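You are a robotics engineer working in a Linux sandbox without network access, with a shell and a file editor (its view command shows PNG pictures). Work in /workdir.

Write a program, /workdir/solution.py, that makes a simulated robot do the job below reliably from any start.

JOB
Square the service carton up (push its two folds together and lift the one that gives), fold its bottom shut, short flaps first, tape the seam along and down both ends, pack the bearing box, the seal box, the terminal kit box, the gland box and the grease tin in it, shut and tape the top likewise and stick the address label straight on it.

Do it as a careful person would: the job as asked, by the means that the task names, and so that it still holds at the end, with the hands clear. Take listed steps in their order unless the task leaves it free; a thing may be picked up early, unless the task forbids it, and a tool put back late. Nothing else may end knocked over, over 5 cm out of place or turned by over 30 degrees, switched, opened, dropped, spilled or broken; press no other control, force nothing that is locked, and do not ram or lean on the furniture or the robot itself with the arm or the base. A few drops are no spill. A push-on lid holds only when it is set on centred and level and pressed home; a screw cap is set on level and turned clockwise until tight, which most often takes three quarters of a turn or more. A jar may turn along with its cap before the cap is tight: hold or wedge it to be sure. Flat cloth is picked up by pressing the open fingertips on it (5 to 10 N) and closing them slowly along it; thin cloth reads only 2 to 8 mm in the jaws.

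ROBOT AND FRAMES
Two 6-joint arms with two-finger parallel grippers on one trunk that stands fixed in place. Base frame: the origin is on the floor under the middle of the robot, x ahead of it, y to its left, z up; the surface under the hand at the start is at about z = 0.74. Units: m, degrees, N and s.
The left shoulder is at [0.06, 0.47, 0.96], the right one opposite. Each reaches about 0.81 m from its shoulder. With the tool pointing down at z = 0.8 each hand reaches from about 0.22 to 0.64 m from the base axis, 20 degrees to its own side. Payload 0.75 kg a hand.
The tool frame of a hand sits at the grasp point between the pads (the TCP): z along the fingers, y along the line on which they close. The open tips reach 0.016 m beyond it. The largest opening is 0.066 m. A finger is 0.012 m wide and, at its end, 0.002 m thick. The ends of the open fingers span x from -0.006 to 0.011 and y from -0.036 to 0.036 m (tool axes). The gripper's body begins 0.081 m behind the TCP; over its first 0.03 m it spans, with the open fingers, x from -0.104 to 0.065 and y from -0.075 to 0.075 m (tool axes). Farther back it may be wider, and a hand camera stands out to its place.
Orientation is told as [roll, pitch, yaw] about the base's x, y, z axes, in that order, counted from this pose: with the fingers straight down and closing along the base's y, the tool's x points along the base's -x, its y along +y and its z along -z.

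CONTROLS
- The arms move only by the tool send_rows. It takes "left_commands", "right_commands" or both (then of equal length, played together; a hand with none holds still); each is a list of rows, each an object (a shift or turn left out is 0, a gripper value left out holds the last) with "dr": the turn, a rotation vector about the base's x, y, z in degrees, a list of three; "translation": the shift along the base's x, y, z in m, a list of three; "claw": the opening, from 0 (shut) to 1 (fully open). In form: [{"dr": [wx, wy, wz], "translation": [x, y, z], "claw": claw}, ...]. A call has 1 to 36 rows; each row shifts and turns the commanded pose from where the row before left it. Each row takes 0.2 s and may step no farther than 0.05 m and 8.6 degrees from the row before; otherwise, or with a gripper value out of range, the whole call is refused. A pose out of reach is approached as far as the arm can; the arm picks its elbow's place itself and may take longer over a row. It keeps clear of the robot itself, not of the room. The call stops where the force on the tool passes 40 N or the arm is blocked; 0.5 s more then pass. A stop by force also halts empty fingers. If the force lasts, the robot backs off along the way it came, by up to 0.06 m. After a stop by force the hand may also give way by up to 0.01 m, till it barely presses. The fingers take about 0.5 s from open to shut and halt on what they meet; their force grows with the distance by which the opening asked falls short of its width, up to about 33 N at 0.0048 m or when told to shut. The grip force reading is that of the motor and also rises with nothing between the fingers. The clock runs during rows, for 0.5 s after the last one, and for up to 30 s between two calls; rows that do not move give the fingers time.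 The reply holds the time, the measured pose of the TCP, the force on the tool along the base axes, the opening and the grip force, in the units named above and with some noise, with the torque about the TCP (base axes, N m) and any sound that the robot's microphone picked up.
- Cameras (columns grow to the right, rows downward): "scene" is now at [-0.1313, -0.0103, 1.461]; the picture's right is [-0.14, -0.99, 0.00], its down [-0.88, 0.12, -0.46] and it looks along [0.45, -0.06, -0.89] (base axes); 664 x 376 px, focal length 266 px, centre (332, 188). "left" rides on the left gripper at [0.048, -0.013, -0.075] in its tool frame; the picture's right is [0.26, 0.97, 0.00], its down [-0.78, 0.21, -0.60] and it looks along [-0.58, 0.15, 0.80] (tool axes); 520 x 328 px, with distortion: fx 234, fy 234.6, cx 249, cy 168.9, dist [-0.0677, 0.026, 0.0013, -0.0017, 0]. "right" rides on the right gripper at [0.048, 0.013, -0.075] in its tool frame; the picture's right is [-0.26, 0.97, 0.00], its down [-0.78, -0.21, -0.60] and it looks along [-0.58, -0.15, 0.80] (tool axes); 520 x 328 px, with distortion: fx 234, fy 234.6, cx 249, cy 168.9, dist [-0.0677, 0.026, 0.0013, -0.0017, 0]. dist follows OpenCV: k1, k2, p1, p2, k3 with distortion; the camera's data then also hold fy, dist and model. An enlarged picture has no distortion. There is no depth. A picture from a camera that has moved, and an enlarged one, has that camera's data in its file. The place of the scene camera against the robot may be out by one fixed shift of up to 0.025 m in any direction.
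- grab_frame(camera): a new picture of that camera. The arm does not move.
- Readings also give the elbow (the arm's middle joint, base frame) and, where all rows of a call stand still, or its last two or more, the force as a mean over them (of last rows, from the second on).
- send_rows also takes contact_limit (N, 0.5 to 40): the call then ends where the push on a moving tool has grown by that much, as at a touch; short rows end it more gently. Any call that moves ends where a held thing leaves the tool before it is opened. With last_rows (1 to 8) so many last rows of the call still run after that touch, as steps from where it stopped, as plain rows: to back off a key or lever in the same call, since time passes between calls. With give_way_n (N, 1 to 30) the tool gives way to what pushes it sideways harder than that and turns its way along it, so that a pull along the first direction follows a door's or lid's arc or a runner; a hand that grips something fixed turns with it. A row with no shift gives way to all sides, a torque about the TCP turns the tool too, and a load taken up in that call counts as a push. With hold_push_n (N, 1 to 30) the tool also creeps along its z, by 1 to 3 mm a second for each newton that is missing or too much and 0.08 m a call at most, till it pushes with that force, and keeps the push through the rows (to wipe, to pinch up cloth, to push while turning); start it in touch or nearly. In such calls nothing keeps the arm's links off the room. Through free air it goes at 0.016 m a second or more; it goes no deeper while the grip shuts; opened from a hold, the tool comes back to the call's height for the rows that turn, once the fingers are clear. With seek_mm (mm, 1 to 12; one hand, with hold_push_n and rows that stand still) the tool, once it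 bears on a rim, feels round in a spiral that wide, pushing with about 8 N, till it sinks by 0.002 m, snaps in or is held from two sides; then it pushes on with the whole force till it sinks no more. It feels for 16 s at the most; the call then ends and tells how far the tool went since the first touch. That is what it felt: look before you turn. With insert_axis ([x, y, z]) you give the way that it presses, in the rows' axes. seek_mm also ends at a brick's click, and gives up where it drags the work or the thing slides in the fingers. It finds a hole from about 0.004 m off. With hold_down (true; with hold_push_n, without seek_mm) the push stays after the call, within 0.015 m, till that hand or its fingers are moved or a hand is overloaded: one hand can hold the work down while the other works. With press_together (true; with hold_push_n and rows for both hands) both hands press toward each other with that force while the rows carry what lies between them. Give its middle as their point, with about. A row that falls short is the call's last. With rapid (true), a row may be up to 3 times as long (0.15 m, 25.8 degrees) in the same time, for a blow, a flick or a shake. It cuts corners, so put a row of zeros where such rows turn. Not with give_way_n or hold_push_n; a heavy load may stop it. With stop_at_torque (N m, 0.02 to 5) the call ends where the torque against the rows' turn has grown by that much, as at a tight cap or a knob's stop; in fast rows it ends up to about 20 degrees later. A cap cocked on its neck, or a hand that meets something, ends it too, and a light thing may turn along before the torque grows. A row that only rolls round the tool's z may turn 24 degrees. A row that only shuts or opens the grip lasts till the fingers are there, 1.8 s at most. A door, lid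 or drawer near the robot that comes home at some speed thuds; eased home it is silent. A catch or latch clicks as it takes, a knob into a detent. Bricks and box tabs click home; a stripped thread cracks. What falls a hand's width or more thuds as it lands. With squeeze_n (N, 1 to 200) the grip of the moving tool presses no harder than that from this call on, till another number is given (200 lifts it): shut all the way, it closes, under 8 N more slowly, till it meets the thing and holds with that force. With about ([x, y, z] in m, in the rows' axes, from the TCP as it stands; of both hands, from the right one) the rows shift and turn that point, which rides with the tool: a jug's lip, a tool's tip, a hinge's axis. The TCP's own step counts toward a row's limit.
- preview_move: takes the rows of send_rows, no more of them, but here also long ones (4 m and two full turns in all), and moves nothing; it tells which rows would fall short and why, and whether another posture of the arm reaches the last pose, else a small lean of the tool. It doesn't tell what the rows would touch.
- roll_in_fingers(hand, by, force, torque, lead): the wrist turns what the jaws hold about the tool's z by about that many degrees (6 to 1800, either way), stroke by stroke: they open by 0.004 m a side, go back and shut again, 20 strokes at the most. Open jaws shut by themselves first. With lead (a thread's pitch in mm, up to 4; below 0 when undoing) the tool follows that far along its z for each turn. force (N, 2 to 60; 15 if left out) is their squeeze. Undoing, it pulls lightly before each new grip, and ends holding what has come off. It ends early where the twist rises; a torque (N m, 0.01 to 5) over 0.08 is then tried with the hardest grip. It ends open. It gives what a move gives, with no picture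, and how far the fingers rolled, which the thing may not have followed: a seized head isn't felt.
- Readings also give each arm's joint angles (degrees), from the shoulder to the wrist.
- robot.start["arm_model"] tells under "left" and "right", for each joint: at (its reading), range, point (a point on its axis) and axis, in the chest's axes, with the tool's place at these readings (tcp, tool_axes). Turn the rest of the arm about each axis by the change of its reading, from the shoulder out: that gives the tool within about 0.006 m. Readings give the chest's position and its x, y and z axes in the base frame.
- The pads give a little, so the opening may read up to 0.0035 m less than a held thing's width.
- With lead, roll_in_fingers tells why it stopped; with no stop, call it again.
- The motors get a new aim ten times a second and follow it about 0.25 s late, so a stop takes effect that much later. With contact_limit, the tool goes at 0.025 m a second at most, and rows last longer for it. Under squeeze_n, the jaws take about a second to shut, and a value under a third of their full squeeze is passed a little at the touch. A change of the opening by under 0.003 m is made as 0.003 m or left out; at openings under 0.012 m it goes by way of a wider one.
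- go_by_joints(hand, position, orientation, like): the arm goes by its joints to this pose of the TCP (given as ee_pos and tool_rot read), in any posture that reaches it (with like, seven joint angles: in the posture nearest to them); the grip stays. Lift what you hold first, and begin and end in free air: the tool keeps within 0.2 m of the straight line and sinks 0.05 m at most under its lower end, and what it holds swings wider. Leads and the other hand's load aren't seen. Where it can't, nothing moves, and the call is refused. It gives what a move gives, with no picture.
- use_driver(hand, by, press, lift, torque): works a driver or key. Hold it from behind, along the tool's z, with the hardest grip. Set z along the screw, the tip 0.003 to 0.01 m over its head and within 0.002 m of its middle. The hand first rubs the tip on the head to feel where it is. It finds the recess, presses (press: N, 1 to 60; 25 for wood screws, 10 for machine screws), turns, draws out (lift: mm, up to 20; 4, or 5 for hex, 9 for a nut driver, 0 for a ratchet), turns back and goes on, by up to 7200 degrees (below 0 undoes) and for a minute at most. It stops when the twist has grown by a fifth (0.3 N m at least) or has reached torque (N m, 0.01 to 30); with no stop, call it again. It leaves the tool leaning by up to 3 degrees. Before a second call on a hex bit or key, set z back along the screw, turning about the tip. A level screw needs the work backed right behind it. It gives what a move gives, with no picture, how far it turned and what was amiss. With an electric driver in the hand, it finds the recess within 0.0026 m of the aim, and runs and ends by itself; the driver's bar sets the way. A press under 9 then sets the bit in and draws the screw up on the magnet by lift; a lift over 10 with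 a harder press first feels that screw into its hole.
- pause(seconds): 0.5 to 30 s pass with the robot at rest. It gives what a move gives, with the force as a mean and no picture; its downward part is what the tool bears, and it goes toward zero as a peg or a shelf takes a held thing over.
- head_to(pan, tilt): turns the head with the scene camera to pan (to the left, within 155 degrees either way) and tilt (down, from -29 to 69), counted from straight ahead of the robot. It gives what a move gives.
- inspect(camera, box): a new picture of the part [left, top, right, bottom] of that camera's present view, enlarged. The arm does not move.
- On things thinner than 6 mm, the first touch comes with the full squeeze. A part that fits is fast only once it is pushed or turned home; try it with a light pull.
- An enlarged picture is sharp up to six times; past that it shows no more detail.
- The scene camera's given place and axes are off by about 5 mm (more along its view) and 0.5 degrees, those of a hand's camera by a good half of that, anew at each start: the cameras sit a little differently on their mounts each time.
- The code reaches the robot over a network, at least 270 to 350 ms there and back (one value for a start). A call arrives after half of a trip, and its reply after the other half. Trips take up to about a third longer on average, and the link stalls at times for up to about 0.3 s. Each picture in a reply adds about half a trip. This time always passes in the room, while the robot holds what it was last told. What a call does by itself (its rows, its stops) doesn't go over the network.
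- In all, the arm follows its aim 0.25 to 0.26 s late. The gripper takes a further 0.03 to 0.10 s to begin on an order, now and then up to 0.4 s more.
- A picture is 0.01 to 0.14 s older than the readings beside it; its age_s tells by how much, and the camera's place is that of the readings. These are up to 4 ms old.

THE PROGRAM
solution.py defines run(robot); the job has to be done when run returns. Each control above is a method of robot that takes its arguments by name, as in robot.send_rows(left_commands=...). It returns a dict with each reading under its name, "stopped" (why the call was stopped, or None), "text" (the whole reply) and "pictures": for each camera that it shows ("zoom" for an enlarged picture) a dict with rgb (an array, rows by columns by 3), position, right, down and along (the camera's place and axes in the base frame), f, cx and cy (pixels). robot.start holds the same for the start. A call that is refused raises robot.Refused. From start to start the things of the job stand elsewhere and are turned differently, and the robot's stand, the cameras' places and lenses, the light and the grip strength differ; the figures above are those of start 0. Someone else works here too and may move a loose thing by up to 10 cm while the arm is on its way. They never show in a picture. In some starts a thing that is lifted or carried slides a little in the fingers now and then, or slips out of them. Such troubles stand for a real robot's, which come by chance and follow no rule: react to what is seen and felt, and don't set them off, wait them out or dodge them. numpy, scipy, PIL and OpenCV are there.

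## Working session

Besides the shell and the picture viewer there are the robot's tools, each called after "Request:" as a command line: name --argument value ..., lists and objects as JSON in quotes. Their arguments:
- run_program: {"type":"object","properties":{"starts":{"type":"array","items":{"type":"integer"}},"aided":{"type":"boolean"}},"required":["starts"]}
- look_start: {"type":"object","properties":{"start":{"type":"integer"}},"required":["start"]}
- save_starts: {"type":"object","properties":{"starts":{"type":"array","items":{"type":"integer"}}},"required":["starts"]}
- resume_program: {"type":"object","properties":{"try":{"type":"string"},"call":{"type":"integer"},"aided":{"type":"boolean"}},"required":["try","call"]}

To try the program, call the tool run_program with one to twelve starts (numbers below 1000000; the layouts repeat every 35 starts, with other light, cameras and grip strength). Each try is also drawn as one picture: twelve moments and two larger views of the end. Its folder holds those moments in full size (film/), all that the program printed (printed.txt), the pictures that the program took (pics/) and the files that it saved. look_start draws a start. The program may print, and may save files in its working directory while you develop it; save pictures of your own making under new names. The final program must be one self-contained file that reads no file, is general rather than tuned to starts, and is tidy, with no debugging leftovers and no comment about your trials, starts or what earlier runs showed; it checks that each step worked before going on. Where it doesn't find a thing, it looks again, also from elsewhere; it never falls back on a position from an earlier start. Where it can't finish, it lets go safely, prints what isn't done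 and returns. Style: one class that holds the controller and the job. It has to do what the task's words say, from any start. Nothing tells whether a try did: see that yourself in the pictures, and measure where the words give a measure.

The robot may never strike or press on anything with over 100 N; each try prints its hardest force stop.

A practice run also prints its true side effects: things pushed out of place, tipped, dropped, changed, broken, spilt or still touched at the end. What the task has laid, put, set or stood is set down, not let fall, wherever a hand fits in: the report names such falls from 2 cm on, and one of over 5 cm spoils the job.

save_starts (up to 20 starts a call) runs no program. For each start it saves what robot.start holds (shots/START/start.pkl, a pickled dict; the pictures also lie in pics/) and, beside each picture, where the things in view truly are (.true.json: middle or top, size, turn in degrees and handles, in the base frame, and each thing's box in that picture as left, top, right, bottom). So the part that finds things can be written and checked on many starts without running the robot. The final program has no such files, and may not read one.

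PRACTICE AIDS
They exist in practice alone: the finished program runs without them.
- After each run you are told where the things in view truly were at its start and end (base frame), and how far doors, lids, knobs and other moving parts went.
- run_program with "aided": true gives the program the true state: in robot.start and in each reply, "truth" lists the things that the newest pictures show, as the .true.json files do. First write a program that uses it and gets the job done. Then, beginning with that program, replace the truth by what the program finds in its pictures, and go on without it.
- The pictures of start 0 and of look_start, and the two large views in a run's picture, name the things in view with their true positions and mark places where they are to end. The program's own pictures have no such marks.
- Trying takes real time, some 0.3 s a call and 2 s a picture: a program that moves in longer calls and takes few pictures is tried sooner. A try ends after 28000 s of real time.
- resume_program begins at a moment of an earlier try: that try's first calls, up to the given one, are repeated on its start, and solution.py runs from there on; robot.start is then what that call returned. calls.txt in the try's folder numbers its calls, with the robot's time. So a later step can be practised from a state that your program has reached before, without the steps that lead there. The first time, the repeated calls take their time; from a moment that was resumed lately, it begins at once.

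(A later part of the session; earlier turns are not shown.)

```bash
cd /workdir; cat src/10_arms.py src/20_eyes.py
```

```text
class Packer:
    def __init__(self, robot):
        self.robot = robot
        self.reading = dict(robot.start)
        self.error = {LEFT: ARM_DOUBT * 0, RIGHT: ARM_DOUBT * 0, 'scene': SCENE_DOUBT * 0}
        self.goal = {hand: shifted(self.read_pose(hand)) for hand in HANDS}
        self.command = {hand: self.read_pose(hand) for hand in HANDS}
        self.last_way = {hand: np.zeros(6) for hand in HANDS}
        self.trim = {hand: np.zeros(6) for hand in HANDS}
        self.load = {hand: (0, ZERO) for hand in HANDS}
        self.working_point = {hand: ZERO for hand in HANDS}
        self.bend = {hand: 1 for hand in HANDS}
        self.heard = ''
        self.overview = None
        self.carton, self.rim, self.slant, self.site = None, RIM_ON_FLAPS, 0, SITE
        self.gun_place, self.gun_in_hand = None, None
        self.places, self.packed, self.in_hand = {}, [], None
        self.obstacles = {'platform': (ZERO, vec(.36, 1.6, .093))}

    # ---- The arms: soft joints with friction, which read a few degrees wrong ----

    def call(self, control, **arguments):
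        try:
            reply = getattr(self.robot, control)(**arguments)
        except self.robot.Refused as refusal:
            raise Trouble(f'{control} was refused: {refusal}')
        self.reading.update(reply)
        self.heard += reply.get('heard') or ''
        return reply

    def read_pose(self, hand):
        angles = self.reading[hand + '_tool_rot']
        return vec(self.reading[hand + '_ee_pos']), Rotation.from_euler('xyz', angles, degrees=True).as_matrix() @ DOWN

    def opening(self, hand):
        return self.reading[hand + '_opening']

    def true_pose(self, hand, joints):
        error = self.error[hand]
        point, rotation, _ = forward(hand, joints + error[:2].ravel())
        tilt = spin(error[5])
        return shoulder(hand) + error[4] + tilt @ (point - shoulder(hand)), tilt @ rotation

    def pose(self, hand):
        return self.true_pose(hand, inverse(hand, self.read_pose(hand), self.bend[hand]))

    def joints(self, hand, pose):
        """What the joints read when the tool truly has this pose."""
        error = self.error[hand]
        back = spin(-error[5])
        pose = shoulder(hand) + back @ (pose[0] - shoulder(hand) - error[4]), back @ pose[1]
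        return inverse(hand, pose, self.bend[hand]) - error[:2].ravel()

    def reachable(self, hand, pose, margin=8):
        joints = self.joints(hand, pose)
        play = np.r_[joints - JOINT_LOW, JOINT_HIGH - joints, joints[4] * self.bend[hand] - 1]
        return stretch(hand, pose) < EASY_REACH and play.min() > margin

    def lead(self, hand, waypoint, way):
        """The command that holds a waypoint against the arm's sag, its friction, its load and the push asked."""
        joints = self.joints(hand, waypoint)
        if not np.all((JOINT_LOW < joints) & (joints < JOINT_HIGH)):
            raise Trouble(f'the {hand} arm cannot reach {waypoint[0].round(3)}')
        rates = jacobian(hand, joints)
        lever = rates[2]
        sag = vec(0, -.15 - 2.2 * lever[1], .45, -2.6 * lever[3], -1.2 * lever[4], 0)
        friction = vec(.15, .1 + 1.15 * abs(lever[1]), .32, .18, .22, .1)
        weight, centre = self.load[hand]
        wrench = waypoint[2] + at(ZERO, waypoint[1], Z * weight, centre)[2]
        return forward(hand, joints - sag + friction * way + np.degrees(wrench @ rates / STIFFNESS) + self.trim[hand])[:2]

    def move(self, left=None, right=None, speed=.15, turning=35, rows=1, rest=1, claw=None, sliding=1., **options):
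        """Takes each hand through its waypoint or list of waypoints, in step with the other."""
        routes = {hand: route if isinstance(route, list) else [route]
                  for hand, route in zip(HANDS, (left, right)) if route is not None}
        ticks = [{hand: (self.goal[hand], self.last_way[hand]) for hand in routes}]
        for leg in range(max(map(len, routes.values()))):
            ends = {hand: (ticks[-1][hand][0], route[min(leg, len(route) - 1)]) for hand, route in routes.items()}
            count = max(rows, *(steps_between(*pair, speed * .2, turning * .2) for pair in ends.values()))
            for share in np.arange(1, count + 1) / count:
                before, after = ticks[-1], {}
                for hand, pair in ends.items():
                    waypoint = blend(*pair, share)
                    turned = self.joints(hand, waypoint) - self.joints(hand, before[hand][0])
                    way = np.clip(before[hand][1] + turned / .04, -1, 1)
                    after[hand] = waypoint, way, self.lead(hand, waypoint, way * sliding)
                ticks.append(after)
        self.send(ticks[1:] + ticks[-1:] * rest, claw if isinstance(claw, dict) else dict.fromkeys(routes, claw), options)

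    def send(self, ticks, claws, options, retries=2):
        """Plays the ticks' commands. Far out, the joints' friction can pass for a blow: such a stop is played through."""
        rows, tick_of_row, last = {hand: [] for hand in ticks[0]}, [], dict(self.command)
        for index, tick in enumerate(ticks):
            parts = max(1, *(steps_between(last[hand], tick[hand][2], .049, 8.5) for hand in tick))
            tick_of_row += [index] * parts
            for hand, (_, _, command) in tick.items():
                rows[hand] += [{'translation': ((command[0] - last[hand][0]) / parts).tolist(),
                                'dr': (rotvec(command[1] @ last[hand][1].T) / parts).tolist(),
                                **({} if claws.get(hand) is None else {'claw': float(claws[hand])})}] * parts
                last[hand] = command
        for first in range(0, len(tick_of_row), 36):
            reply = self.call('send_rows', **{hand + '_commands': rows[hand][first:first + 36] for hand in rows}, **options)
            stop = reply['stopped'] or 'out of reach' * ('out of reach' in reply['text'])
            if stop:
                held = {hand: (self.goal[hand], self.last_way[hand], self.command[hand]) for hand in HANDS}
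                self.command = {hand: self.read_pose(hand) for hand in HANDS}
                blow = re.search(r'row (\d+) \((left|right) hand\): the force', stop)
                if blow and retries and stretch(blow[2], self.read_pose(blow[2])) > .5:
                    rest = ticks[tick_of_row[first + int(blow[1]) - 1]:]
                    return self.send([{**held, **tick} for tick in rest], claws, options, retries - 1)
                self.goal = {hand: shifted(self.pose(hand)) for hand in HANDS}
                self.trim = {hand: np.zeros(6) for hand in HANDS}
                raise Trouble(f'a move was cut short ({stop})')
        for hand, state in ticks[-1].items():
            self.goal[hand], self.last_way[hand], self.command[hand] = state

    def shift(self, left=None, right=None, **options):
        self.move(*(by if by is None else shifted(self.goal[hand], by) for hand, by in zip(HANDS, (left, right))), **options)

    def grip(self, claw, *hands, **options):
        self.move(**{hand: self.goal[hand] for hand in hands}, claw=claw, rest=4, **options)

    def travel(self, left=None, right=None, **options):
        """Goes through free air by the joints, sinking no lower than at either end."""
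        routes = {}
        ends = {hand: end for hand, end in zip(HANDS, (left, right)) if end is not None}
        spans = {hand: (self.joints(hand, self.goal[hand]), self.joints(hand, end)) for hand, end in ends.items()}
        widest = np.max([np.abs(last - first) for first, last in spans.values()])
        if np.isnan(widest):
            raise Trouble('a pose is out of reach')
        for hand, (first, last) in spans.items():
            floor = min(lowest(self.goal[hand]), lowest(ends[hand]))
            poses = [self.true_pose(hand, joints) for joints in np.linspace(first, last, int(widest / 7) + 2)[1:]]
            routes[hand] = [shifted(pose, Z * max(0, floor - lowest(pose))) for pose in poses]
            self.trim[hand] = np.zeros(6)
        self.move(**routes, speed=.22, turning=40, **options)

    def restart_arm(self, hand, pose):
        """Brings an arm, whatever its posture and last command, to a pose in free air."""
        self.trim[hand], self.last_way[hand] = np.zeros(6), np.zeros(6)
        command = self.lead(hand, pose, 0)
        self.call('go_by_joints', hand=hand, position=command[0].tolist(), like=np.insert(self.joints(hand, pose), 2, 0).tolist(),
                  orientation=Rotation.from_matrix(command[1] @ DOWN).as_euler('xyz', degrees=True).tolist())
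        self.goal[hand], self.command[hand] = pose, command

    def lag(self, hand):
        goal, pose = self.goal[hand], self.pose(hand)
        return goal[0] - pose[0] + (goal[1] - pose[1]) @ self.working_point[hand]

    def settle(self, *hands, rounds=2, along=(X, Y, Z)):
        """Trims away what is left between the hands and their goals, along some of the carton's axes."""
        axes = vec(along) @ rz(self.carton[2]).T
        for _ in range(rounds):
            lags = {hand: axes @ self.lag(hand) @ axes for hand in hands}
            lags = {hand: np.clip(lag, -.008, .008) for hand, lag in lags.items() if np.linalg.norm(lag) > .001}
            if not lags:
                return
            for hand, lag in lags.items():
                rates = jacobian(hand, self.joints(hand, self.goal[hand]))
                turn = np.r_[np.degrees(np.linalg.solve(rates[:3, :3], lag)), ZERO]
                turn[np.abs(turn) < .04] = 0
                self.trim[hand] = self.trim[hand] + turn * np.where(self.last_way[hand] * turn < 0, .5, 1)
                self.last_way[hand] = np.where(turn, np.sign(turn), self.last_way[hand])
            self.move(**{hand: self.goal[hand] for hand in lags})

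    def feel(self, *hands, way=-Z, step=.004, most=.04, lag=.0035):
        """Steps the hands along a direction until each is held up, and leaves them just touching."""
        touches = {}
        for _ in range(round(most / step)):
            self.shift(**{hand: way * step for hand in hands if hand not in touches}, speed=.03)
            for hand in hands:
                if hand not in touches and self.lag(hand) @ way > lag:
                    touches[hand] = shifted(self.goal[hand], -way * (self.lag(hand) @ way))
            if len(touches) == len(hands):
                return self.move(**touches, sliding=0)
        raise Trouble('nothing was felt where something should be')

    # ---- The cameras ----

    def snap(self, camera, box=None):
        """A picture without distortion, with the camera's pose as it reads."""
        reply = self.call('inspect', camera=camera, box=box) if box else self.call('grab_frame', camera=camera)
        picture, = reply['pictures'].values()
        view = dict(camera=camera, rgb=picture['rgb'].astype('f4'), eye=vec(picture['position']),
                    axes=np.c_[picture['right'], picture['down'], picture['along']],
                    focal=vec(picture['f'], picture.get('fy', picture['f'])), centre=vec(picture['cx'], picture['cy']))
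        if picture.get('dist') is not None:
            lens = np.r_[np.c_[np.diag(view['focal']), view['centre']], [Z]]
            maps = cv2.initUndistortRectifyMap(lens, vec(picture['dist']), None, lens, view['rgb'].shape[1::-1], cv2.CV_32F)
            view['rgb'] = sample(view['rgb'], np.dstack(maps))
        if camera in HANDS:
            point, rotation = self.read_pose(camera)
            view.update(joints=inverse(camera, (point, rotation), self.bend[camera]),
                        eye=(view['eye'] - point) @ rotation, axes=rotation.T @ view['axes'])
        return view

    def corrected(self, view):
        camera = view['camera']
        point, rotation = self.true_pose(camera, view['joints']) if camera in HANDS else (ZERO, np.eye(3))
        shift, turn = self.error[camera][2:4] if camera in HANDS else self.error[camera]
        return dict(view, eye=point + rotation @ (view['eye'] + shift), axes=rotation @ spin(turn) @ view['axes'])

    def look(self, camera):
        return self.corrected(self.snap(camera))

    def zoom_box(self, point, radius):
        """The part of the scene camera's view that holds a ball of this radius."""
        view = self.corrected(self.overview)
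        size = vec(view['rgb'].shape[1::-1])
        half = size * np.clip(radius * view['focal'][1] / np.linalg.norm(point - view['eye']) / size[1], 1 / 12, .5)
        middle = np.clip(project(view, point), half, size - half)
        return np.r_[middle - half, middle + half].round().astype(int).tolist()

    def zoom(self, point, radius):
        return self.corrected(self.snap('scene', self.zoom_box(point, radius)))

    def search(self, view, shape, likeness, around, half_size, yaws, cell=.003):
        """The place near `around` at which a shape best covers the pixels of its colour, and how well (up to 1)."""
        height = max(part[:, 2].max() for part in shape)
        xs, ys = (middle + np.arange(-half, half, cell) for middle, half in zip(around, half_size))
        ground = np.dstack([*np.meshgrid(xs, ys, indexing='ij'), np.full((len(xs), len(ys)), BENCH + height)])
        score = np.nan_to_num(likeness(self.balanced(view, sample(view['rgb'], project(view, ground))))).astype('f4')
        half, best = int(max(np.abs(part).max() for part in shape) * 1.3 / cell) + 12, (-1, None)
        for yaw in yaws:
            rays = np.concatenate(placed(shape, (*around[:2], yaw))) - view['eye']
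            hits = view['eye'] + rays * (BENCH + height - view['eye'][2]) / rays[:, 2:]
            inside = silhouette((hits[:, :2] - around[:2])[:, ::-1] / cell + half, shape, (2 * half + 1,) * 2)[0]
            border = cv2.dilate(inside, np.ones((7, 7))) - inside
            match = cv2.filter2D(score, -1, inside / inside.sum() - border / border.sum(), borderType=cv2.BORDER_CONSTANT)
            i, j = np.unravel_index(match.argmax(), match.shape)
            best = max(best, (match[i, j], (xs[i], ys[j], yaw)))
        return vec(best[1]), best[0]

    def balanced(self, view, colours):
        """Colours as multiples of the bench's."""
        seen = sample(view['rgb'], project(view, block(np.arange(.32, .62, .01), np.arange(-.5, .5, .01), [BENCH])))
        seen = seen[seen.max(1) > np.nanmedian(seen.max(1)) / 2]
        tinge = np.ptp(seen, axis=1) / seen.max(1)
        return colours / np.median(seen[tinge <= np.percentile(tinge, 40)], 0)

    def search_print(self, view, item, around, half_size, cell=.002):
        """The place near `around` at which an item's colour and print show best, and how well (up to 1)."""
        xs, ys = (middle + np.arange(-half, half, cell) for middle, half in zip(around, half_size))
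        ground = block(xs, ys, [BENCH + item.size[2]]).reshape(len(xs), len(ys), 3)
        colours = np.nan_to_num(self.balanced(view, sample(view['rgb'], project(view, ground))))
        seen, like = colours @ item.tint, item.likeness(colours).astype(float)
        span = np.arange(-(half := int(np.hypot(*item.size[:2]) / 2 / cell)), half + 1) * cell
        candidates = []
        for yaw in range(0, 360, 6):
            points = block(span, span, [0]).reshape(len(span), -1, 3) @ rz(yaw)
            top = np.all(np.abs(points) < item.size * .47, axis=2)
            top, shades = top / top.sum(), print_shades(item, points)
            own = top * (shades > .5 if item.marks is not BOX_PRINT else shades < .1)
            shades -= (shades * top).sum()
            spread = cv2.filter2D(seen ** 2, -1, top) - cv2.filter2D(seen, -1, top) ** 2 + .002
            match = (cv2.filter2D(seen, -1, shades * top) / np.sqrt(spread * (shades ** 2 * top).sum())
                     * np.minimum(cv2.filter2D(like, -1, own / own.sum()) * 1.4, 1))
            i, j = np.unravel_index(match.argmax(), match.shape)
            candidates.append((match[i, j], xs[i], ys[j], yaw))
        fits = [self.locate_print(view, item, vec(place)) for match, *place in sorted(candidates)[-6:] if match > .5]
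        return max(fits, key=lambda fit: fit[1], default=(None, 0))

    def locate_print(self, view, item, place):
        change, match = fit_print(view, item, lambda values: (spot(place + values, item.size[2]), rz(place[2] + values[2])),
                                  vec(.004, .004, 4))
        return place + change, match

    def locate(self, shape, guess, views, tint=WARM, reach=20, doubt=(.02, .02, 5)):
        place = fit_outline(lambda values: (placed(shape, values), views), vec(guess), vec(doubt), tint, reach)
        return place, max(confirmed(view, placed(shape, place), tint) for view in views)

    def find(self, thing):
        """A thing's place, from the scene camera; None if it is not seen."""
        place, match = self.search(self.look('scene'), thing.patch, thing.likeness, vec(.47, 0), (.33, .7), thing.yaws)
        view = self.zoom(placed([np.concatenate(thing.outline)], place)[0].mean(0), .17)
        place, share = self.locate(thing.outline, place, [view], thing.tint)
        self.drawn(thing.name, [view], placed(thing.outline, place), place, match, share)  #dev
        return place if match > .3 and share > .4 else None

    def side_views(self, hand):
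        """Pictures of a hand's side of the bench: first from the head, then from the hand."""
        self.park(hand)
        yield self.zoom(vec(.46, .3 * SIDE[hand], BENCH), .3)
        for x, y in ((.33, .15), (.58, .12), (.58, .42), (.33, .45)):
            target = vec(x, y * SIDE[hand], BENCH)
            self.travel(**{hand: facing(hand, vec(x / 2 + .14, (y / 2 + .2) * SIDE[hand], 1.1), target)}, rest=3)
            yield self.look(hand)
        self.park(hand)

    def survey(self, hand, wanted):
        """Notes where the things still on a hand's side are, and looks on until the wanted items are among them."""
        items = [item for item in ([TIN] if hand == RIGHT else BOXES + [LABEL]) if item.name not in self.packed]
        around, found = vec(.47, .3 * SIDE[hand], 0), {}
        for count, view in enumerate(self.side_views(hand)):
            for item in items:
                place, match = (None, 0) if item.name in found else self.search_print(view, item, around, (.28, .34))
                if match > .78:
                    found[item.name] = place
                    self.obstacles[item.name] = (moved(place, y=.026), FEEDER) if item is LABEL else (place, item.size)
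                self.log('  seen', item.name, match, place, self.thing(item.name))  #dev
            if count == 0 and hand == LEFT:
                place, match = self.search(view, SPARE_ROLL.patch, SPARE_ROLL.likeness, vec(.47, .52), (.2, .2), [0])
                self.log('  roll', place, match, self.thing('parcel tape roll'))  #dev
                if match > .4:
                    self.obstacles[SPARE_ROLL.name] = place, vec(.1, .1, .048)
            if all(item.name in found for item in wanted):
                return self.places.update(found)
        raise Trouble(' and '.join(f'the {item.name}' for item in wanted if item.name not in found) + ' cannot be seen')

    def free_place(self, wanted, outline, margin, obstacles, shifts):
        """The place, near the wanted one, that keeps the outline's points this far from the obstacles."""
        def cost(place):
            gap = clearance(spot(place) + outline @ rz(place[2]).T, obstacles)
            return np.linalg.norm(place - wanted) + 2 * max(0, margin - gap) + 20 * max(0, .008 - gap)

        return min(wanted + block(*shifts, [0]), key=cost)

    def reach_over(self, hand, thing, waypoint):
        """Brings a hand to `waypoint(place)` over a thing and gives its place, as seen from there."""
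        for _ in range(5):
            place = self.find(thing)
            if place is not None:
                self.travel(**{hand: waypoint(place)}, rest=3)
                view = self.look(hand)
                seen, share = self.locate(thing.outline, place, [view], thing.tint, doubt=(.008, .008, 4))
                self.drawn(thing.name, [view], placed(thing.outline, seen), seen, share)  #dev
                if share > .45:
                    return seen
            self.park(hand)
        raise Trouble(f'the {thing.name} is not found')

    def calibration_poses(self, hand, target, count=9):
        """Poses that show the target, with the joints set as differently as may be."""
        poses = [facing(hand, vec(x, target[1] + y * SIDE[hand], z), target, roll)
                 for x, y, z, roll in product((.24, .33, .42, .51), (-.1, .02, .14, .26), (1, 1.1, 1.18), range(0, 360, 45))]
        poses = [pose for pose in poses if self.reachable(hand, pose, 14) and lowest(pose) > .92
                 and (pose[0] + HULL @ pose[1].T)[:, 0].max() < .6 and np.linalg.norm(pose[0] - target) > .22]
        joints = vec([self.joints(hand, pose) for pose in poses])
        apart = np.linalg.norm((joints[:, None] - joints) * (2, 2, 2, 1, 1.5, .7), axis=2)
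        chosen = [np.argmin(np.abs(joints - self.joints(hand, self.goal[hand])).sum(1))]
        while len(chosen) < count:
            chosen.append(apart[chosen].min(0).argmax())
        for i in range(1, count):
            chosen[i:] = sorted(chosen[i:], key=lambda other: apart[chosen[i - 1], other])
        return [poses[i] for i in chosen]

    def fit_errors(self, place, views):
        """Finds the arms' and cameras' errors from pictures of the flat carton."""
        def model(values):
            rows = values.reshape(-1, 3)
            self.error = {LEFT: rows[1:7], RIGHT: rows[7:13], 'scene': rows[13:]}
            return placed(flat_carton(), rows[0]), [self.corrected(view) for view in views]

        guess = np.r_[[place], self.error[LEFT], self.error[RIGHT], self.error['scene']].ravel()
        values = fit_outline(model, guess, np.r_[[(.03, .03, 3)], ARM_DOUBT, ARM_DOUBT, SCENE_DOUBT].ravel(), WARM, 45)
        shape, views = model(values)
        return values[:3], [confirmed(view, shape, WARM) for view in views]
```

```bash
cd /workdir; cat src/30_erect.py
```

```text
    # ---- The carton ----

    def on_carton(self, point, rotation, force=ZERO, offset=TIP):
        """A waypoint given in the carton's axes."""
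        turn = rz(self.carton[2])
        return at(spot(self.carton) + turn @ point, turn @ rotation, turn @ force, offset)

    def on_flap(self, wall, angle, rotation, radius=.06, gap=.005, push=0., aside=ZERO, offset=TIP):
        """A waypoint off the outer face of an upper flap that is folded in by `angle`."""
        c, s = cos_sin(angle)
        normal = wall * c + Z * s
        point = crease(wall, self.rim) + (Z * c - wall * s) * radius + normal * gap + aside
        return self.on_carton(point, rotation, -normal * push, offset)

    def carton_point(self, hand, offset=TIP):
        """Where a point of the tool is, in the carton's axes."""
        point, rotation = self.pose(hand)
        return (point + rotation @ offset - spot(self.carton)) @ rz(self.carton[2])

    def stretched(self, hand):
        return shifted(self.true_pose(hand, vec(0, -35, 135, 0, 20 * self.bend[hand], 0)))

    def lookout(self, hand):
        if self.bend[hand] < 0:
            return self.stretched(hand)
        return facing(hand, vec(.27, .33 * SIDE[hand], 1.17), spot(self.site, .08))

    def park(self, *hands):
        self.travel(**{hand: self.lookout(hand) for hand in hands or HANDS}, claw=1)

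    def flip_wrist(self, hand):
        self.travel(**{hand: self.stretched(hand)})
        self.bend[hand] *= -1
        self.restart_arm(hand, self.stretched(hand))

    def find_carton(self, shape, guess, doubt, hands=HANDS):
        """Updates the carton's place from the lookouts, and gives the values that set its shape."""
        self.park(*hands)
        for reach in (20, 35):
            views = [self.zoom(spot(self.carton, .1), .22), *map(self.look, hands)]
            values = fit_outline(lambda values: (placed(shape(values[3:]), values), views), np.r_[self.carton, guess],
                                 np.r_[.02, .02, 6, doubt], WARM, reach)
            shares = sorted(confirmed(view, placed(shape(values[3:]), values), WARM) for view in views)
            self.drawn('carton', views, placed(shape(values[3:]), values), values, shares)  #dev
            if shares[1] > .35:
                self.carton = values[:3]
                return values[3:]
            self.carton = self.search(self.look('scene'), shape(guess), tan, self.carton, (.2, .2),
                                      self.carton[2] + np.arange(-40, 41, 4))[0]
        raise Trouble('the carton is not seen as it should be')

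    def find_standing(self, short, long, doubt=12, hands=HANDS):
        return self.find_carton(lambda flaps: standing_carton(self.rim, flaps), np.repeat((short, long), 2), [doubt] * 4, hands)

    def find_flat(self):
        self.overview = self.snap('scene')
        place, match = self.search(self.corrected(self.overview), flat_carton(), tan, vec(.45, 0), (.35, .6),
                                   range(-135, -44, 3), .004)
        self.log('flat', place, match)  #dev
        if match < .4:
            raise Trouble('the flat carton is not in sight')
        return place

    def calibrate(self):
        """Learns the arms' and the cameras' errors from pictures of the flat carton."""
        for hand in HANDS:
            self.restart_arm(hand, at(vec(.25, .45 * SIDE[hand], 1.08), aim(-30 * SIDE[hand], 15)))
        self.call('head_to', pan=0, tilt=55)
        place = self.find_flat()
        middle = placed([vec([[.085, 0, .01]])], place)[0][0]
        views = [self.snap('scene', self.zoom_box(middle, .2))]
        for hand in HANDS:
            for pose in self.calibration_poses(hand, middle):
                self.travel(**{hand: pose}, claw=1, rest=3)
                views.append(self.snap(hand))
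            self.park(hand)
        self.carton, shares = self.fit_errors(place, views)
        self.site = vec(max(SITE[0], self.carton[0] - .05), *SITE[1:])
        self.log('calibrated', self.carton, np.round(shares, 2), self.error)  #dev
        if shares[0] < .4 or np.median(shares) < .5:
            raise Trouble('the pictures of the flat carton do not agree')

    def square_up(self):
        """Pushes the two folds together, lifts the right one and takes it well past square, as the card springs back."""
        u = rz(self.carton[2]) @ X
        pusher, finger = aim(180, 20, 90), vec(0, -.02, .016)
        end = np.clip(self.carton[1] + .045, .04, .17)      # how far the carton is slid to the right in the end
        room = max(end, .11)                                # and meanwhile, for the left hand to lean away from it

        def swing(angle):
            c, s = cos_sin(angle)
            return vec(c - 1, 0, s - .035) * .17

        def backing(point, lean=8, force=ZERO):
            return self.on_carton(point, spin(X * max(0, 16 - lean / 2)) @ aim(0, lean), force)

        def opened(angle, force, slid=0., lean=8, height=0., press=0., gap=0.):
            push, up_wall = -unit(X * .41 + swing(angle)) * force, vec(1 / np.tan(np.radians(angle)), 0, 1) * height
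            return (backing(stop + X * (slid - gap) + up_wall, lean, -push * X * (gap == 0) - Z * 8 * (height == 0)),
                    self.on_carton(fold + X * slid + swing(angle), pusher, push - Z * press, finger))

        def corner(angle, force=0., press=0.):
            return self.on_carton(fold + swing(angle) + vec(end + .004, 0, -.002), spin(X * 20) @ aim(180, 6, 90),
                                  -X * force - Z * press, vec(0, -OPENING / 2, .016))

        def span():
            return np.linalg.norm(self.carton_point(RIGHT, finger) - self.carton_point(LEFT))

        self.travel(backing(vec(-.132, 0, .12)), self.on_carton(vec(.304, 0, .12), pusher, offset=finger),
                    claw={LEFT: 0, RIGHT: .6})
        self.shift(-Z * .09, -Z * .09, speed=.1)
        self.settle(*HANDS)
        self.shift(-Z * .02, -Z * .02, speed=.05)
        self.feel(*HANDS)
        beside, stop = self.goal[RIGHT], self.carton_point(LEFT)
        self.log('bench', stop, self.carton_point(RIGHT, finger))  #dev
        for hover in (.009, .0105, .0075, .009, .012, .006):
            self.move(backing(stop, force=-Z * 5), shifted(beside, Z * hover))
            self.settle(RIGHT)
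            for _ in range(14):
                self.shift(right=-u * .004, speed=.03)
                self.settle(RIGHT, rounds=1, along=(Y, Z))
                if self.lag(RIGHT) @ u < -.006:
                    break
            stop, fold = self.carton_point(LEFT), self.carton_point(RIGHT, finger)
            self.move(*opened(2, 16), rows=4, sliding=0)
            flat = span()
            self.note('pushed', stop, fold, flat)  #dev
            for angle, force in ((6, 18), (13, 15), (20, 11), (30, 7)):
                self.move(*opened(angle, force), rows=4, speed=.05)
                self.note('angle', angle, span() - flat, self.carton_point(RIGHT, finger) - fold - swing(angle), picture=angle > 25)  #dev
            if -.017 < span() - flat < -.006:
                break
            self.move(*opened(2, 6), speed=.05)
            self.move(right=shifted(beside, Z * .03))
        else:
            raise Trouble('the carton does not open')
        for stage in ((42, 5), (48, 4, 0, 10, .003), (54, 4, .035, 22, .004), (64, 3, .07, 36, .007), (77, 3, .1, 47, .009),
                      (86, 3, room, 52, .01), (88, 2.5, room, 52, .01, 12), (88, 2.5, room, 52, .015, 12, .012),
                      (88, 2.5, room, 38, .07, 12, .012), (88, 2.5, room, 38, .07, 12), (88, 2.5, room, 38, .07),
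                      (88, 2.5, end, 38, .07), (102, 2.5, end, 38, .07), (102, 1, end, 38, .07, 7)):
            self.move(*opened(*stage), rows=4, speed=.05)
            self.note('open', stage[0])  #dev
        self.move(right=corner(103, 1, 8), claw=1, rows=3)
        self.shift(left=Z * .06 - u * .14)
        self.move(right=[corner(110, 1, 5), corner(120, 0, 4), corner(130, 0, 4), corner(137, 0, 5)], rows=3, speed=.05)
        self.call('pause', seconds=5)
        self.note('over')  #dev
        self.move(right=[corner(angle) for angle in (127, 117, 107, 97)], speed=.06)
        self.shift(right=u * .02 + Z * .03)
        self.shift(right=u * .06 + Z * .05)
        self.carton = self.carton + np.r_[u[:2] * end, 0]
        self.slant, = self.find_carton(lambda slant: lying_carton(*slant), [8], [10])
        if abs(self.slant) > 30:
            raise Trouble('the carton has not stayed open')

    def stand_up(self):
        """Takes the open carton by its short bottom flaps and stands it, bottom up, on its top flaps."""
        start, upright = self.carton, vec(self.site[0] - .025, self.site[1] + .015, -90)

        def holding(hand, tip, lift=0., back=0., slant=0.):
            c, s = cos_sin(tip)
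            along, across = spin(Y * slant) @ Z, spin(Y * slant) @ X * -SIDE[hand]
            flap = spin(along * SIDE[hand] * -40 * np.clip((tip - 30) / 50, 0, 1)) @ -Y
            fingers = -flap * np.sin(np.radians(62)) - along * np.cos(np.radians(62))
            body = spin(-X * tip)
            rotation = body @ np.c_[np.cross(np.cross(fingers, -along), fingers), np.cross(fingers, -along), fingers]
            point = vec(-.122 * SIDE[hand], -.047, 0) + flap * .059 + along * .04 - fingers * back
            middle = vec(np.radians(slant) * .087, 0, .089 * c + .137 * s + lift)
            place = start + (upright - start) * (min(1, tip / 35), min(1, tip / 35), tip / 90)
            return at(spot(place) + rz(place[2]) @ (middle + body @ point), rz(place[2]) @ unit(rotation.T).T)

        def both(*stages, **options):
            self.move(*([holding(hand, *stage) for stage in stages] for hand in HANDS), **options)

        self.travel(*(holding(hand, 0, .03, .07, self.slant) for hand in HANDS), claw=.8)
        both((0, 0, .06, self.slant))
        self.settle(*HANDS)
        both((0, 0, 0, self.slant), speed=.06)
        self.settle(*HANDS)
        self.grip(0, *HANDS)
        self.note('gripped', self.opening(LEFT), self.opening(RIGHT))  #dev
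        self.load = dict.fromkeys(HANDS, (.6, ZERO))
        both((0, .04), speed=.08)
        both((15, .04), (30, .04), (45, .04), (60, .03), (75, .025), (90, .02), turning=30)
        self.load = dict.fromkeys(HANDS, (0, ZERO))
        self.note('stood', self.opening(LEFT), self.opening(RIGHT))  #dev
        both((90, 0), speed=.04)
        self.feel(*HANDS, lag=.003)
        self.grip(.5, *HANDS)
        self.shift(vec(0, .03, .035), vec(0, -.03, .035))
        self.shift(vec(0, .05, .02), vec(0, -.05, .02))
        self.carton = upright
        self.find_standing(-15, 0)

    def fold_short_flaps(self, deepest):
        """Folds both at once, and holds them far past square until their creases have set."""
        def flaps(angle, push=0.):
            lean = np.interp(angle, (0, 60, 90, 145), (8, 20, 28, 18))
            radius = np.interp(angle, (-45, -20, 0, 30, 60), (.095, .072, .06, .056, .054))     # keeps the carton down
            return [self.on_flap(-X * SIDE[hand], angle, aim(90 - 90 * SIDE[hand], lean), radius, push=push) for hand in HANDS]

        self.travel(*(shifted(waypoint, Z * .06) for waypoint in flaps(-45)), claw=1)
        self.move(*flaps(-45))
        self.settle(*HANDS)
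        for angle in (-30, -15, 0, 15, 30, 45, 60, 75, 90, 105, 120, (120 + deepest) / 2, deepest):
            self.move(*flaps(angle, np.interp(angle, (-30, 0, 90, 145), (0, 2.5, 3, 4.5))), speed=.05, rows=2)
            self.note('short', angle, picture=angle in (60, 90, 120))  #dev
            if angle > 50:
                self.settle(*HANDS, along=[Y])      # the grippers only just pass between the long flaps
        self.call('pause', seconds=20)
        self.note('short')  #dev
        for angle in (120, 90, 70, 50):
            self.move(*flaps(angle, 2 * (angle > 90)), speed=.08)
        self.shift(vec(0, .04, .07), vec(0, -.04, .07))

    def fold_short_bottom_flaps(self):
        self.fold_short_flaps(146)
        self.find_standing(90, 0, 5)

    def turn_lengthwise(self):
        """Takes the carton by its front flap and turns it till the seam points away from the robot."""
        def holding(share, lift=0.):
            place = self.carton + (self.site - self.carton) * share
            return at(spot(place, self.rim + .056 + lift) - rz(place[2]) @ Y * HALF_CARTON[1], aim(place[2], -15 * (1 - share)))

        self.travel(right=holding(0, .05), claw=.7)
        self.settle(RIGHT)
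        self.move(right=holding(0), speed=.06)
        self.grip(0, RIGHT)
        self.move(right=[holding(share, .005) for share in np.linspace(0, 1, 7)] + [holding(1)], turning=25)
        self.grip(.6, RIGHT)
        self.move(right=holding(1, .06))
        self.carton = self.site
        self.find_standing(90, 0, 5)

    def fold_long_bottom_flaps(self):
        """Folds one after the other, each while the other hand backs the carton up."""
        rotations = {LEFT: aim(-90, 55), RIGHT: aim(90, 45)}

        def flap(hand, angle, radius=.066, gap=.004, push=0.):
            return self.on_flap(Y * SIDE[hand], angle, rotations[hand], radius, gap, push)

        def fold(hand, other, height):
            for angle, push in ((0, 0), (15, 6), (30, 6), (50, 5), (70, 4), (86, 4)):
                self.move(**{hand: flap(hand, angle, push=push), other: flap(other, 0, height, .003, push * cos_sin(angle)[0])},
                          speed=.04, rows=3)
            self.note('long', self.lag(hand))  #dev

        self.travel(flap(LEFT, 0, .1, .06), flap(RIGHT, 0, .11, .06))
        self.move(flap(LEFT, -20), flap(RIGHT, 0, .025, .025))
        self.settle(*HANDS)
        fold(LEFT, RIGHT, .025)
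        self.move([flap(LEFT, 70), flap(LEFT, 40), flap(LEFT, 0, .04, .02), flap(LEFT, 0, -.012, .02)],
                  [flap(RIGHT, 0, .025, .015), flap(RIGHT, 0, gap=.012)])
        fold(RIGHT, LEFT, -.012)
        self.move([flap(LEFT, 0, -.012, .03), flap(LEFT, 0, .1, .04)],
                  [flap(RIGHT, 70), flap(RIGHT, 40), flap(RIGHT, 0, .1, .04)], speed=.1)
        self.find_standing(90, 48)

    def hold_flaps(self):
        """Brings both long flaps down and leaves the left hand's fingers on them, one on each."""
        def left(angle, gap=.008, push=0.):
            return self.on_flap(Y, angle, aim(0, 40), .06, gap, push, vec(-.03, -OPENING / 2, 0))

        def right(angle, radius=.06, gap=.008, push=0.):
            return self.on_flap(-Y, angle, aim(90, 45), radius, gap, push, X * .07)

        self.travel(shifted(left(45, .04), Z * .03), right(0, .1, .03), claw={LEFT: 1, RIGHT: .4})
        self.move(left(45, .04), right(45, gap=.02))
        self.settle(*HANDS)
        self.move(right=[right(angle, push=(angle - 30) / 10) for angle in (45, 60, 75, 90)], speed=.05)
        self.move([left(angle, push=(angle - 30) / 6) for angle in (45, 60, 75, 90)], speed=.05)
        self.move(right=[right(90, gap=.03), right(0, .1, .06)])
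        self.settle(LEFT, along=[Y])
        self.note('held', self.carton_point(LEFT))  #dev
        self.find_standing(90, 90, 3, [RIGHT])
```

```bash
cd /workdir; cat src/40_tape.py src/90_run.py
```

```text
    # ---- The tape gun ----

    def with_gun(self, point, rotation, force=ZERO, part=ROLLER):
        """The right hand's waypoint that has a part of the gun at `point`."""
        origin, axes = self.gun_in_hand
        return at(point, rotation @ axes.T, force, origin + axes @ part)

    def gun_raising(self, lift=0.):
        """The gun's way from lying to upright. Its heel stays on the bench at first, or it would droop in the fingers."""
        heel, yaw = placed([GUN_HEEL], self.gun_place)[0], self.gun_place[2]
        upright = self.with_gun(vec(.43, -.38, BENCH + .08), gun_rotation(self.site[2], 75))
        return [self.with_gun(heel - X * pull + Z * lift * roll / 60, gun_rotation(yaw - turn, pitch, roll), part=GUN_HEEL)
                for pull, turn, pitch, roll in ((0, 0, 0, 10), (0, 0, 6, 20), (.01, 3, 11, 35), (.03, 8, 15, 48), (.05, 15, 20, 60))
                ] + [upright]

    def take_gun(self):
        """Takes it with the wrist bent back and the hand turned round, as only so no joint meets its end along the seam."""
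        def over(place, height=.07):
            return at(placed([GUN_GRIP], place)[0], gun_rotation(place[2], 0, 10) @ aim(180), offset=Z * height)

        self.flip_wrist(RIGHT)
        self.gun_place = self.reach_over(RIGHT, GUN, over)
        self.move(right=over(self.gun_place, .04), claw=.6)
        self.settle(RIGHT)
        self.move(right=over(self.gun_place, .001), speed=.05)
        self.settle(RIGHT)
        self.grip(0, RIGHT)
        self.note('gun gripped', self.opening(RIGHT), at=spot(self.gun_place))  #dev
        self.gun_in_hand = -aim(180) @ GUN_GRIP, aim(180)
        self.load[RIGHT] = 2, ZERO
        *on_bench, upright = self.gun_raising()
        self.move(right=on_bench, turning=25)
        self.load[RIGHT] = 3.9, vec(.078, -.018, 0)
        self.move(right=upright, turning=25, rest=3)
        self.measure_gun((.004, .001, .003, 2, 8, 2))

    def measure_gun(self, doubt=(.001, .0005, .001, .5, 3, 2)):
        """Sees how the gun sits in the fingers."""
        view, (point, rotation), (origin, axes) = self.look(RIGHT), self.pose(RIGHT), self.gun_in_hand

        def model(values):
            turned = axes @ spin(values[3:])
            self.gun_in_hand = origin + axes @ (GUN_GRIP + values[:3]) - turned @ GUN_GRIP, turned
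            return [point + (self.gun_in_hand[0] + part @ turned.T) @ rotation.T for part in GUN.outline], [view]

        values = fit_outline(model, np.zeros(6), vec(doubt), WARM, 45)
        shape, _ = model(values)
        self.working_point[RIGHT] = self.gun_in_hand[0] + self.gun_in_hand[1] @ ROLLER
        self.drawn('tape gun', [view], shape, values, confirmed(view, shape, WARM))  #dev

    def roller_push(self, way):
        """How hard the roller presses this way, from the torque on the wrist's last joint, which has little friction."""
        rotation, (weight, centre) = self.pose(RIGHT)[1], self.load[RIGHT]
        torque = self.reading['right_moment'] + np.cross(rotation @ centre, Z * weight)
        return torque @ rotation[:, 2] / (np.cross(way, rotation @ self.working_point[RIGHT]) @ rotation[:, 2])

    def put_gun_back(self):
        upright, *on_bench = self.gun_raising(.012)[::-1]
        self.move(right=[shifted(upright, Z * .1), upright], turning=25)
        self.move(right=on_bench[0], turning=25)
        self.load[RIGHT] = 2, ZERO
        self.move(right=on_bench[1:], turning=25)
        self.load[RIGHT], self.working_point[RIGHT] = (0, ZERO), ZERO
        self.shift(right=-Z * .005, speed=.03)
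        self.grip(.6, RIGHT)
        self.shift(right=-self.goal[RIGHT][1] @ Z * .08)
        self.flip_wrist(RIGHT)

    def tape_seam(self):
        """Rolls the tape up the far end, along the seam and down the near end, and cuts it there."""
        turn, end = rz(self.carton[2]), .124 + ROLLER_RADIUS

        def roller(u, height, pitch, force=ZERO, by=ZERO):
            point = spot(self.carton, self.rim + .002) + turn @ (vec(u, 0, height) + by)
            return self.with_gun(point, gun_rotation(self.carton[2], pitch), turn @ force)

        def roll(way, stations, force, depth=0., keep=True):
            """The gun yields in the fingers, so the depth that keeps the roller on a wall is felt on the way."""
            for station in stations:
                self.move(right=roller(*station, way * force, way * depth), speed=.03, turning=15, rows=3, rest=2)
                self.settle(RIGHT, rounds=1, along=(Y, Z) if way[0] else [Y])
                self.roller('roll', depth, self.roller_push(turn @ way))  #dev
                if keep:
                    depth = np.clip(depth + np.clip(force - self.roller_push(turn @ way), -2, 2) * .0025, -.01, .015)
            return depth

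        def round_edge(*stations):
            self.trim[RIGHT] = np.zeros(6)
            self.move(right=[roller(*station) for station in stations], speed=.03, turning=15, rest=2)
            self.measure_gun()
            self.move(right=roller(*stations[-1]))
            self.settle(RIGHT)
            self.roller('edge')  #dev

        def beside_seam(height, press=0.):
            return self.on_carton(vec(0, .06, self.rim + .002 + height), aim(-90, 45), -Z * press)

        self.move(right=[roller(.17, .03, 100, by=-Y * .16), roller(.17, 0, 105), roller(end + .012, -.05, 120)])
        round_edge((end + .006, -.052, 120))
        depth = roll(-X, [(end, height, 120) for height in (-.052, -.052, -.052, -.04, -.025, -.012)], 4.2)
        for height in np.arange(-.002, .03, .008):
            roll(-X, [(end, height, 118)], 4.2, depth, keep=False)
            if height > 0 and self.roller_push(turn @ -X) < 2.5:
                break
        round_edge((.112, max(height, .02), 110), (.108, .018, 105))
        roll(-Z, [(u, ROLLER_RADIUS, 100) for u in (.108, .085, .062, .04)], 6, keep=False)
        self.shift(left=Z * .025)
        self.move([shifted(self.goal[LEFT], turn @ vec(-.04, .09, .03)), beside_seam(.04), beside_seam(.012)])
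        self.move(beside_seam(0, 12), rows=4)
        self.note('side')  #dev
        self.measure_gun()
        roll(-Z, [(u, ROLLER_RADIUS, pitch) for u, pitch in
                  ((.01, 86), (-.02, 70), (-.05, 55), (-.08, 42), (-.1, 34), (-.116, 28))], 6, keep=False)
        round_edge((.008 - end, .016, 24), (-.007 - end, .008, 20), (-.007 - end, -.016, 18))
        depth = roll(X, [(-end, *station) for station in [(-.016, 18)] * 3 + [(-.026, 21), (-.036, 24), (-.046, 27)]], 4.2)
        roll(X, [(-end, -.044, pitch) for pitch in (36, 45, 53, 61)], 4, depth / 2, keep=False)
        self.move(right=roller(-end - .03, -.04, 55), speed=.03)
        self.roller('away')  #dev
        self.move(right=[roller(-end - .03, .04, 55), roller(-end, .04, 65, by=-Y * .16)])
        self.shift(left=Z * .05)
        self.park(LEFT)
        self.note('taped')  #dev

    # ---- The job ----

    def steps(self):
        return [('find the carton', self.calibrate),
                ('square the carton up', self.square_up),
                ('stand it bottom up', self.stand_up),
                ('fold the short bottom flaps', self.fold_short_bottom_flaps),
                ('turn it lengthwise', self.turn_lengthwise),
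                ('fold the long bottom flaps', self.fold_long_bottom_flaps),
                ('hold the bottom shut', self.hold_flaps),
                ('take the tape gun', self.take_gun),
                ('tape the bottom', self.tape_seam),
                ('put the tape gun back', self.put_gun_back),
                ('turn the carton over', self.turn_over),
                ('open it', self.open_front_flap),
                ('pack the bearing box', self.pack_bearings),
                ('pack the seal box', self.pack_seals),
                ('pack the terminal kit box', self.pack_terminals),
                ('pack the gland box', self.pack_glands),
                ('pack the grease tin', self.pack_tin)]
```

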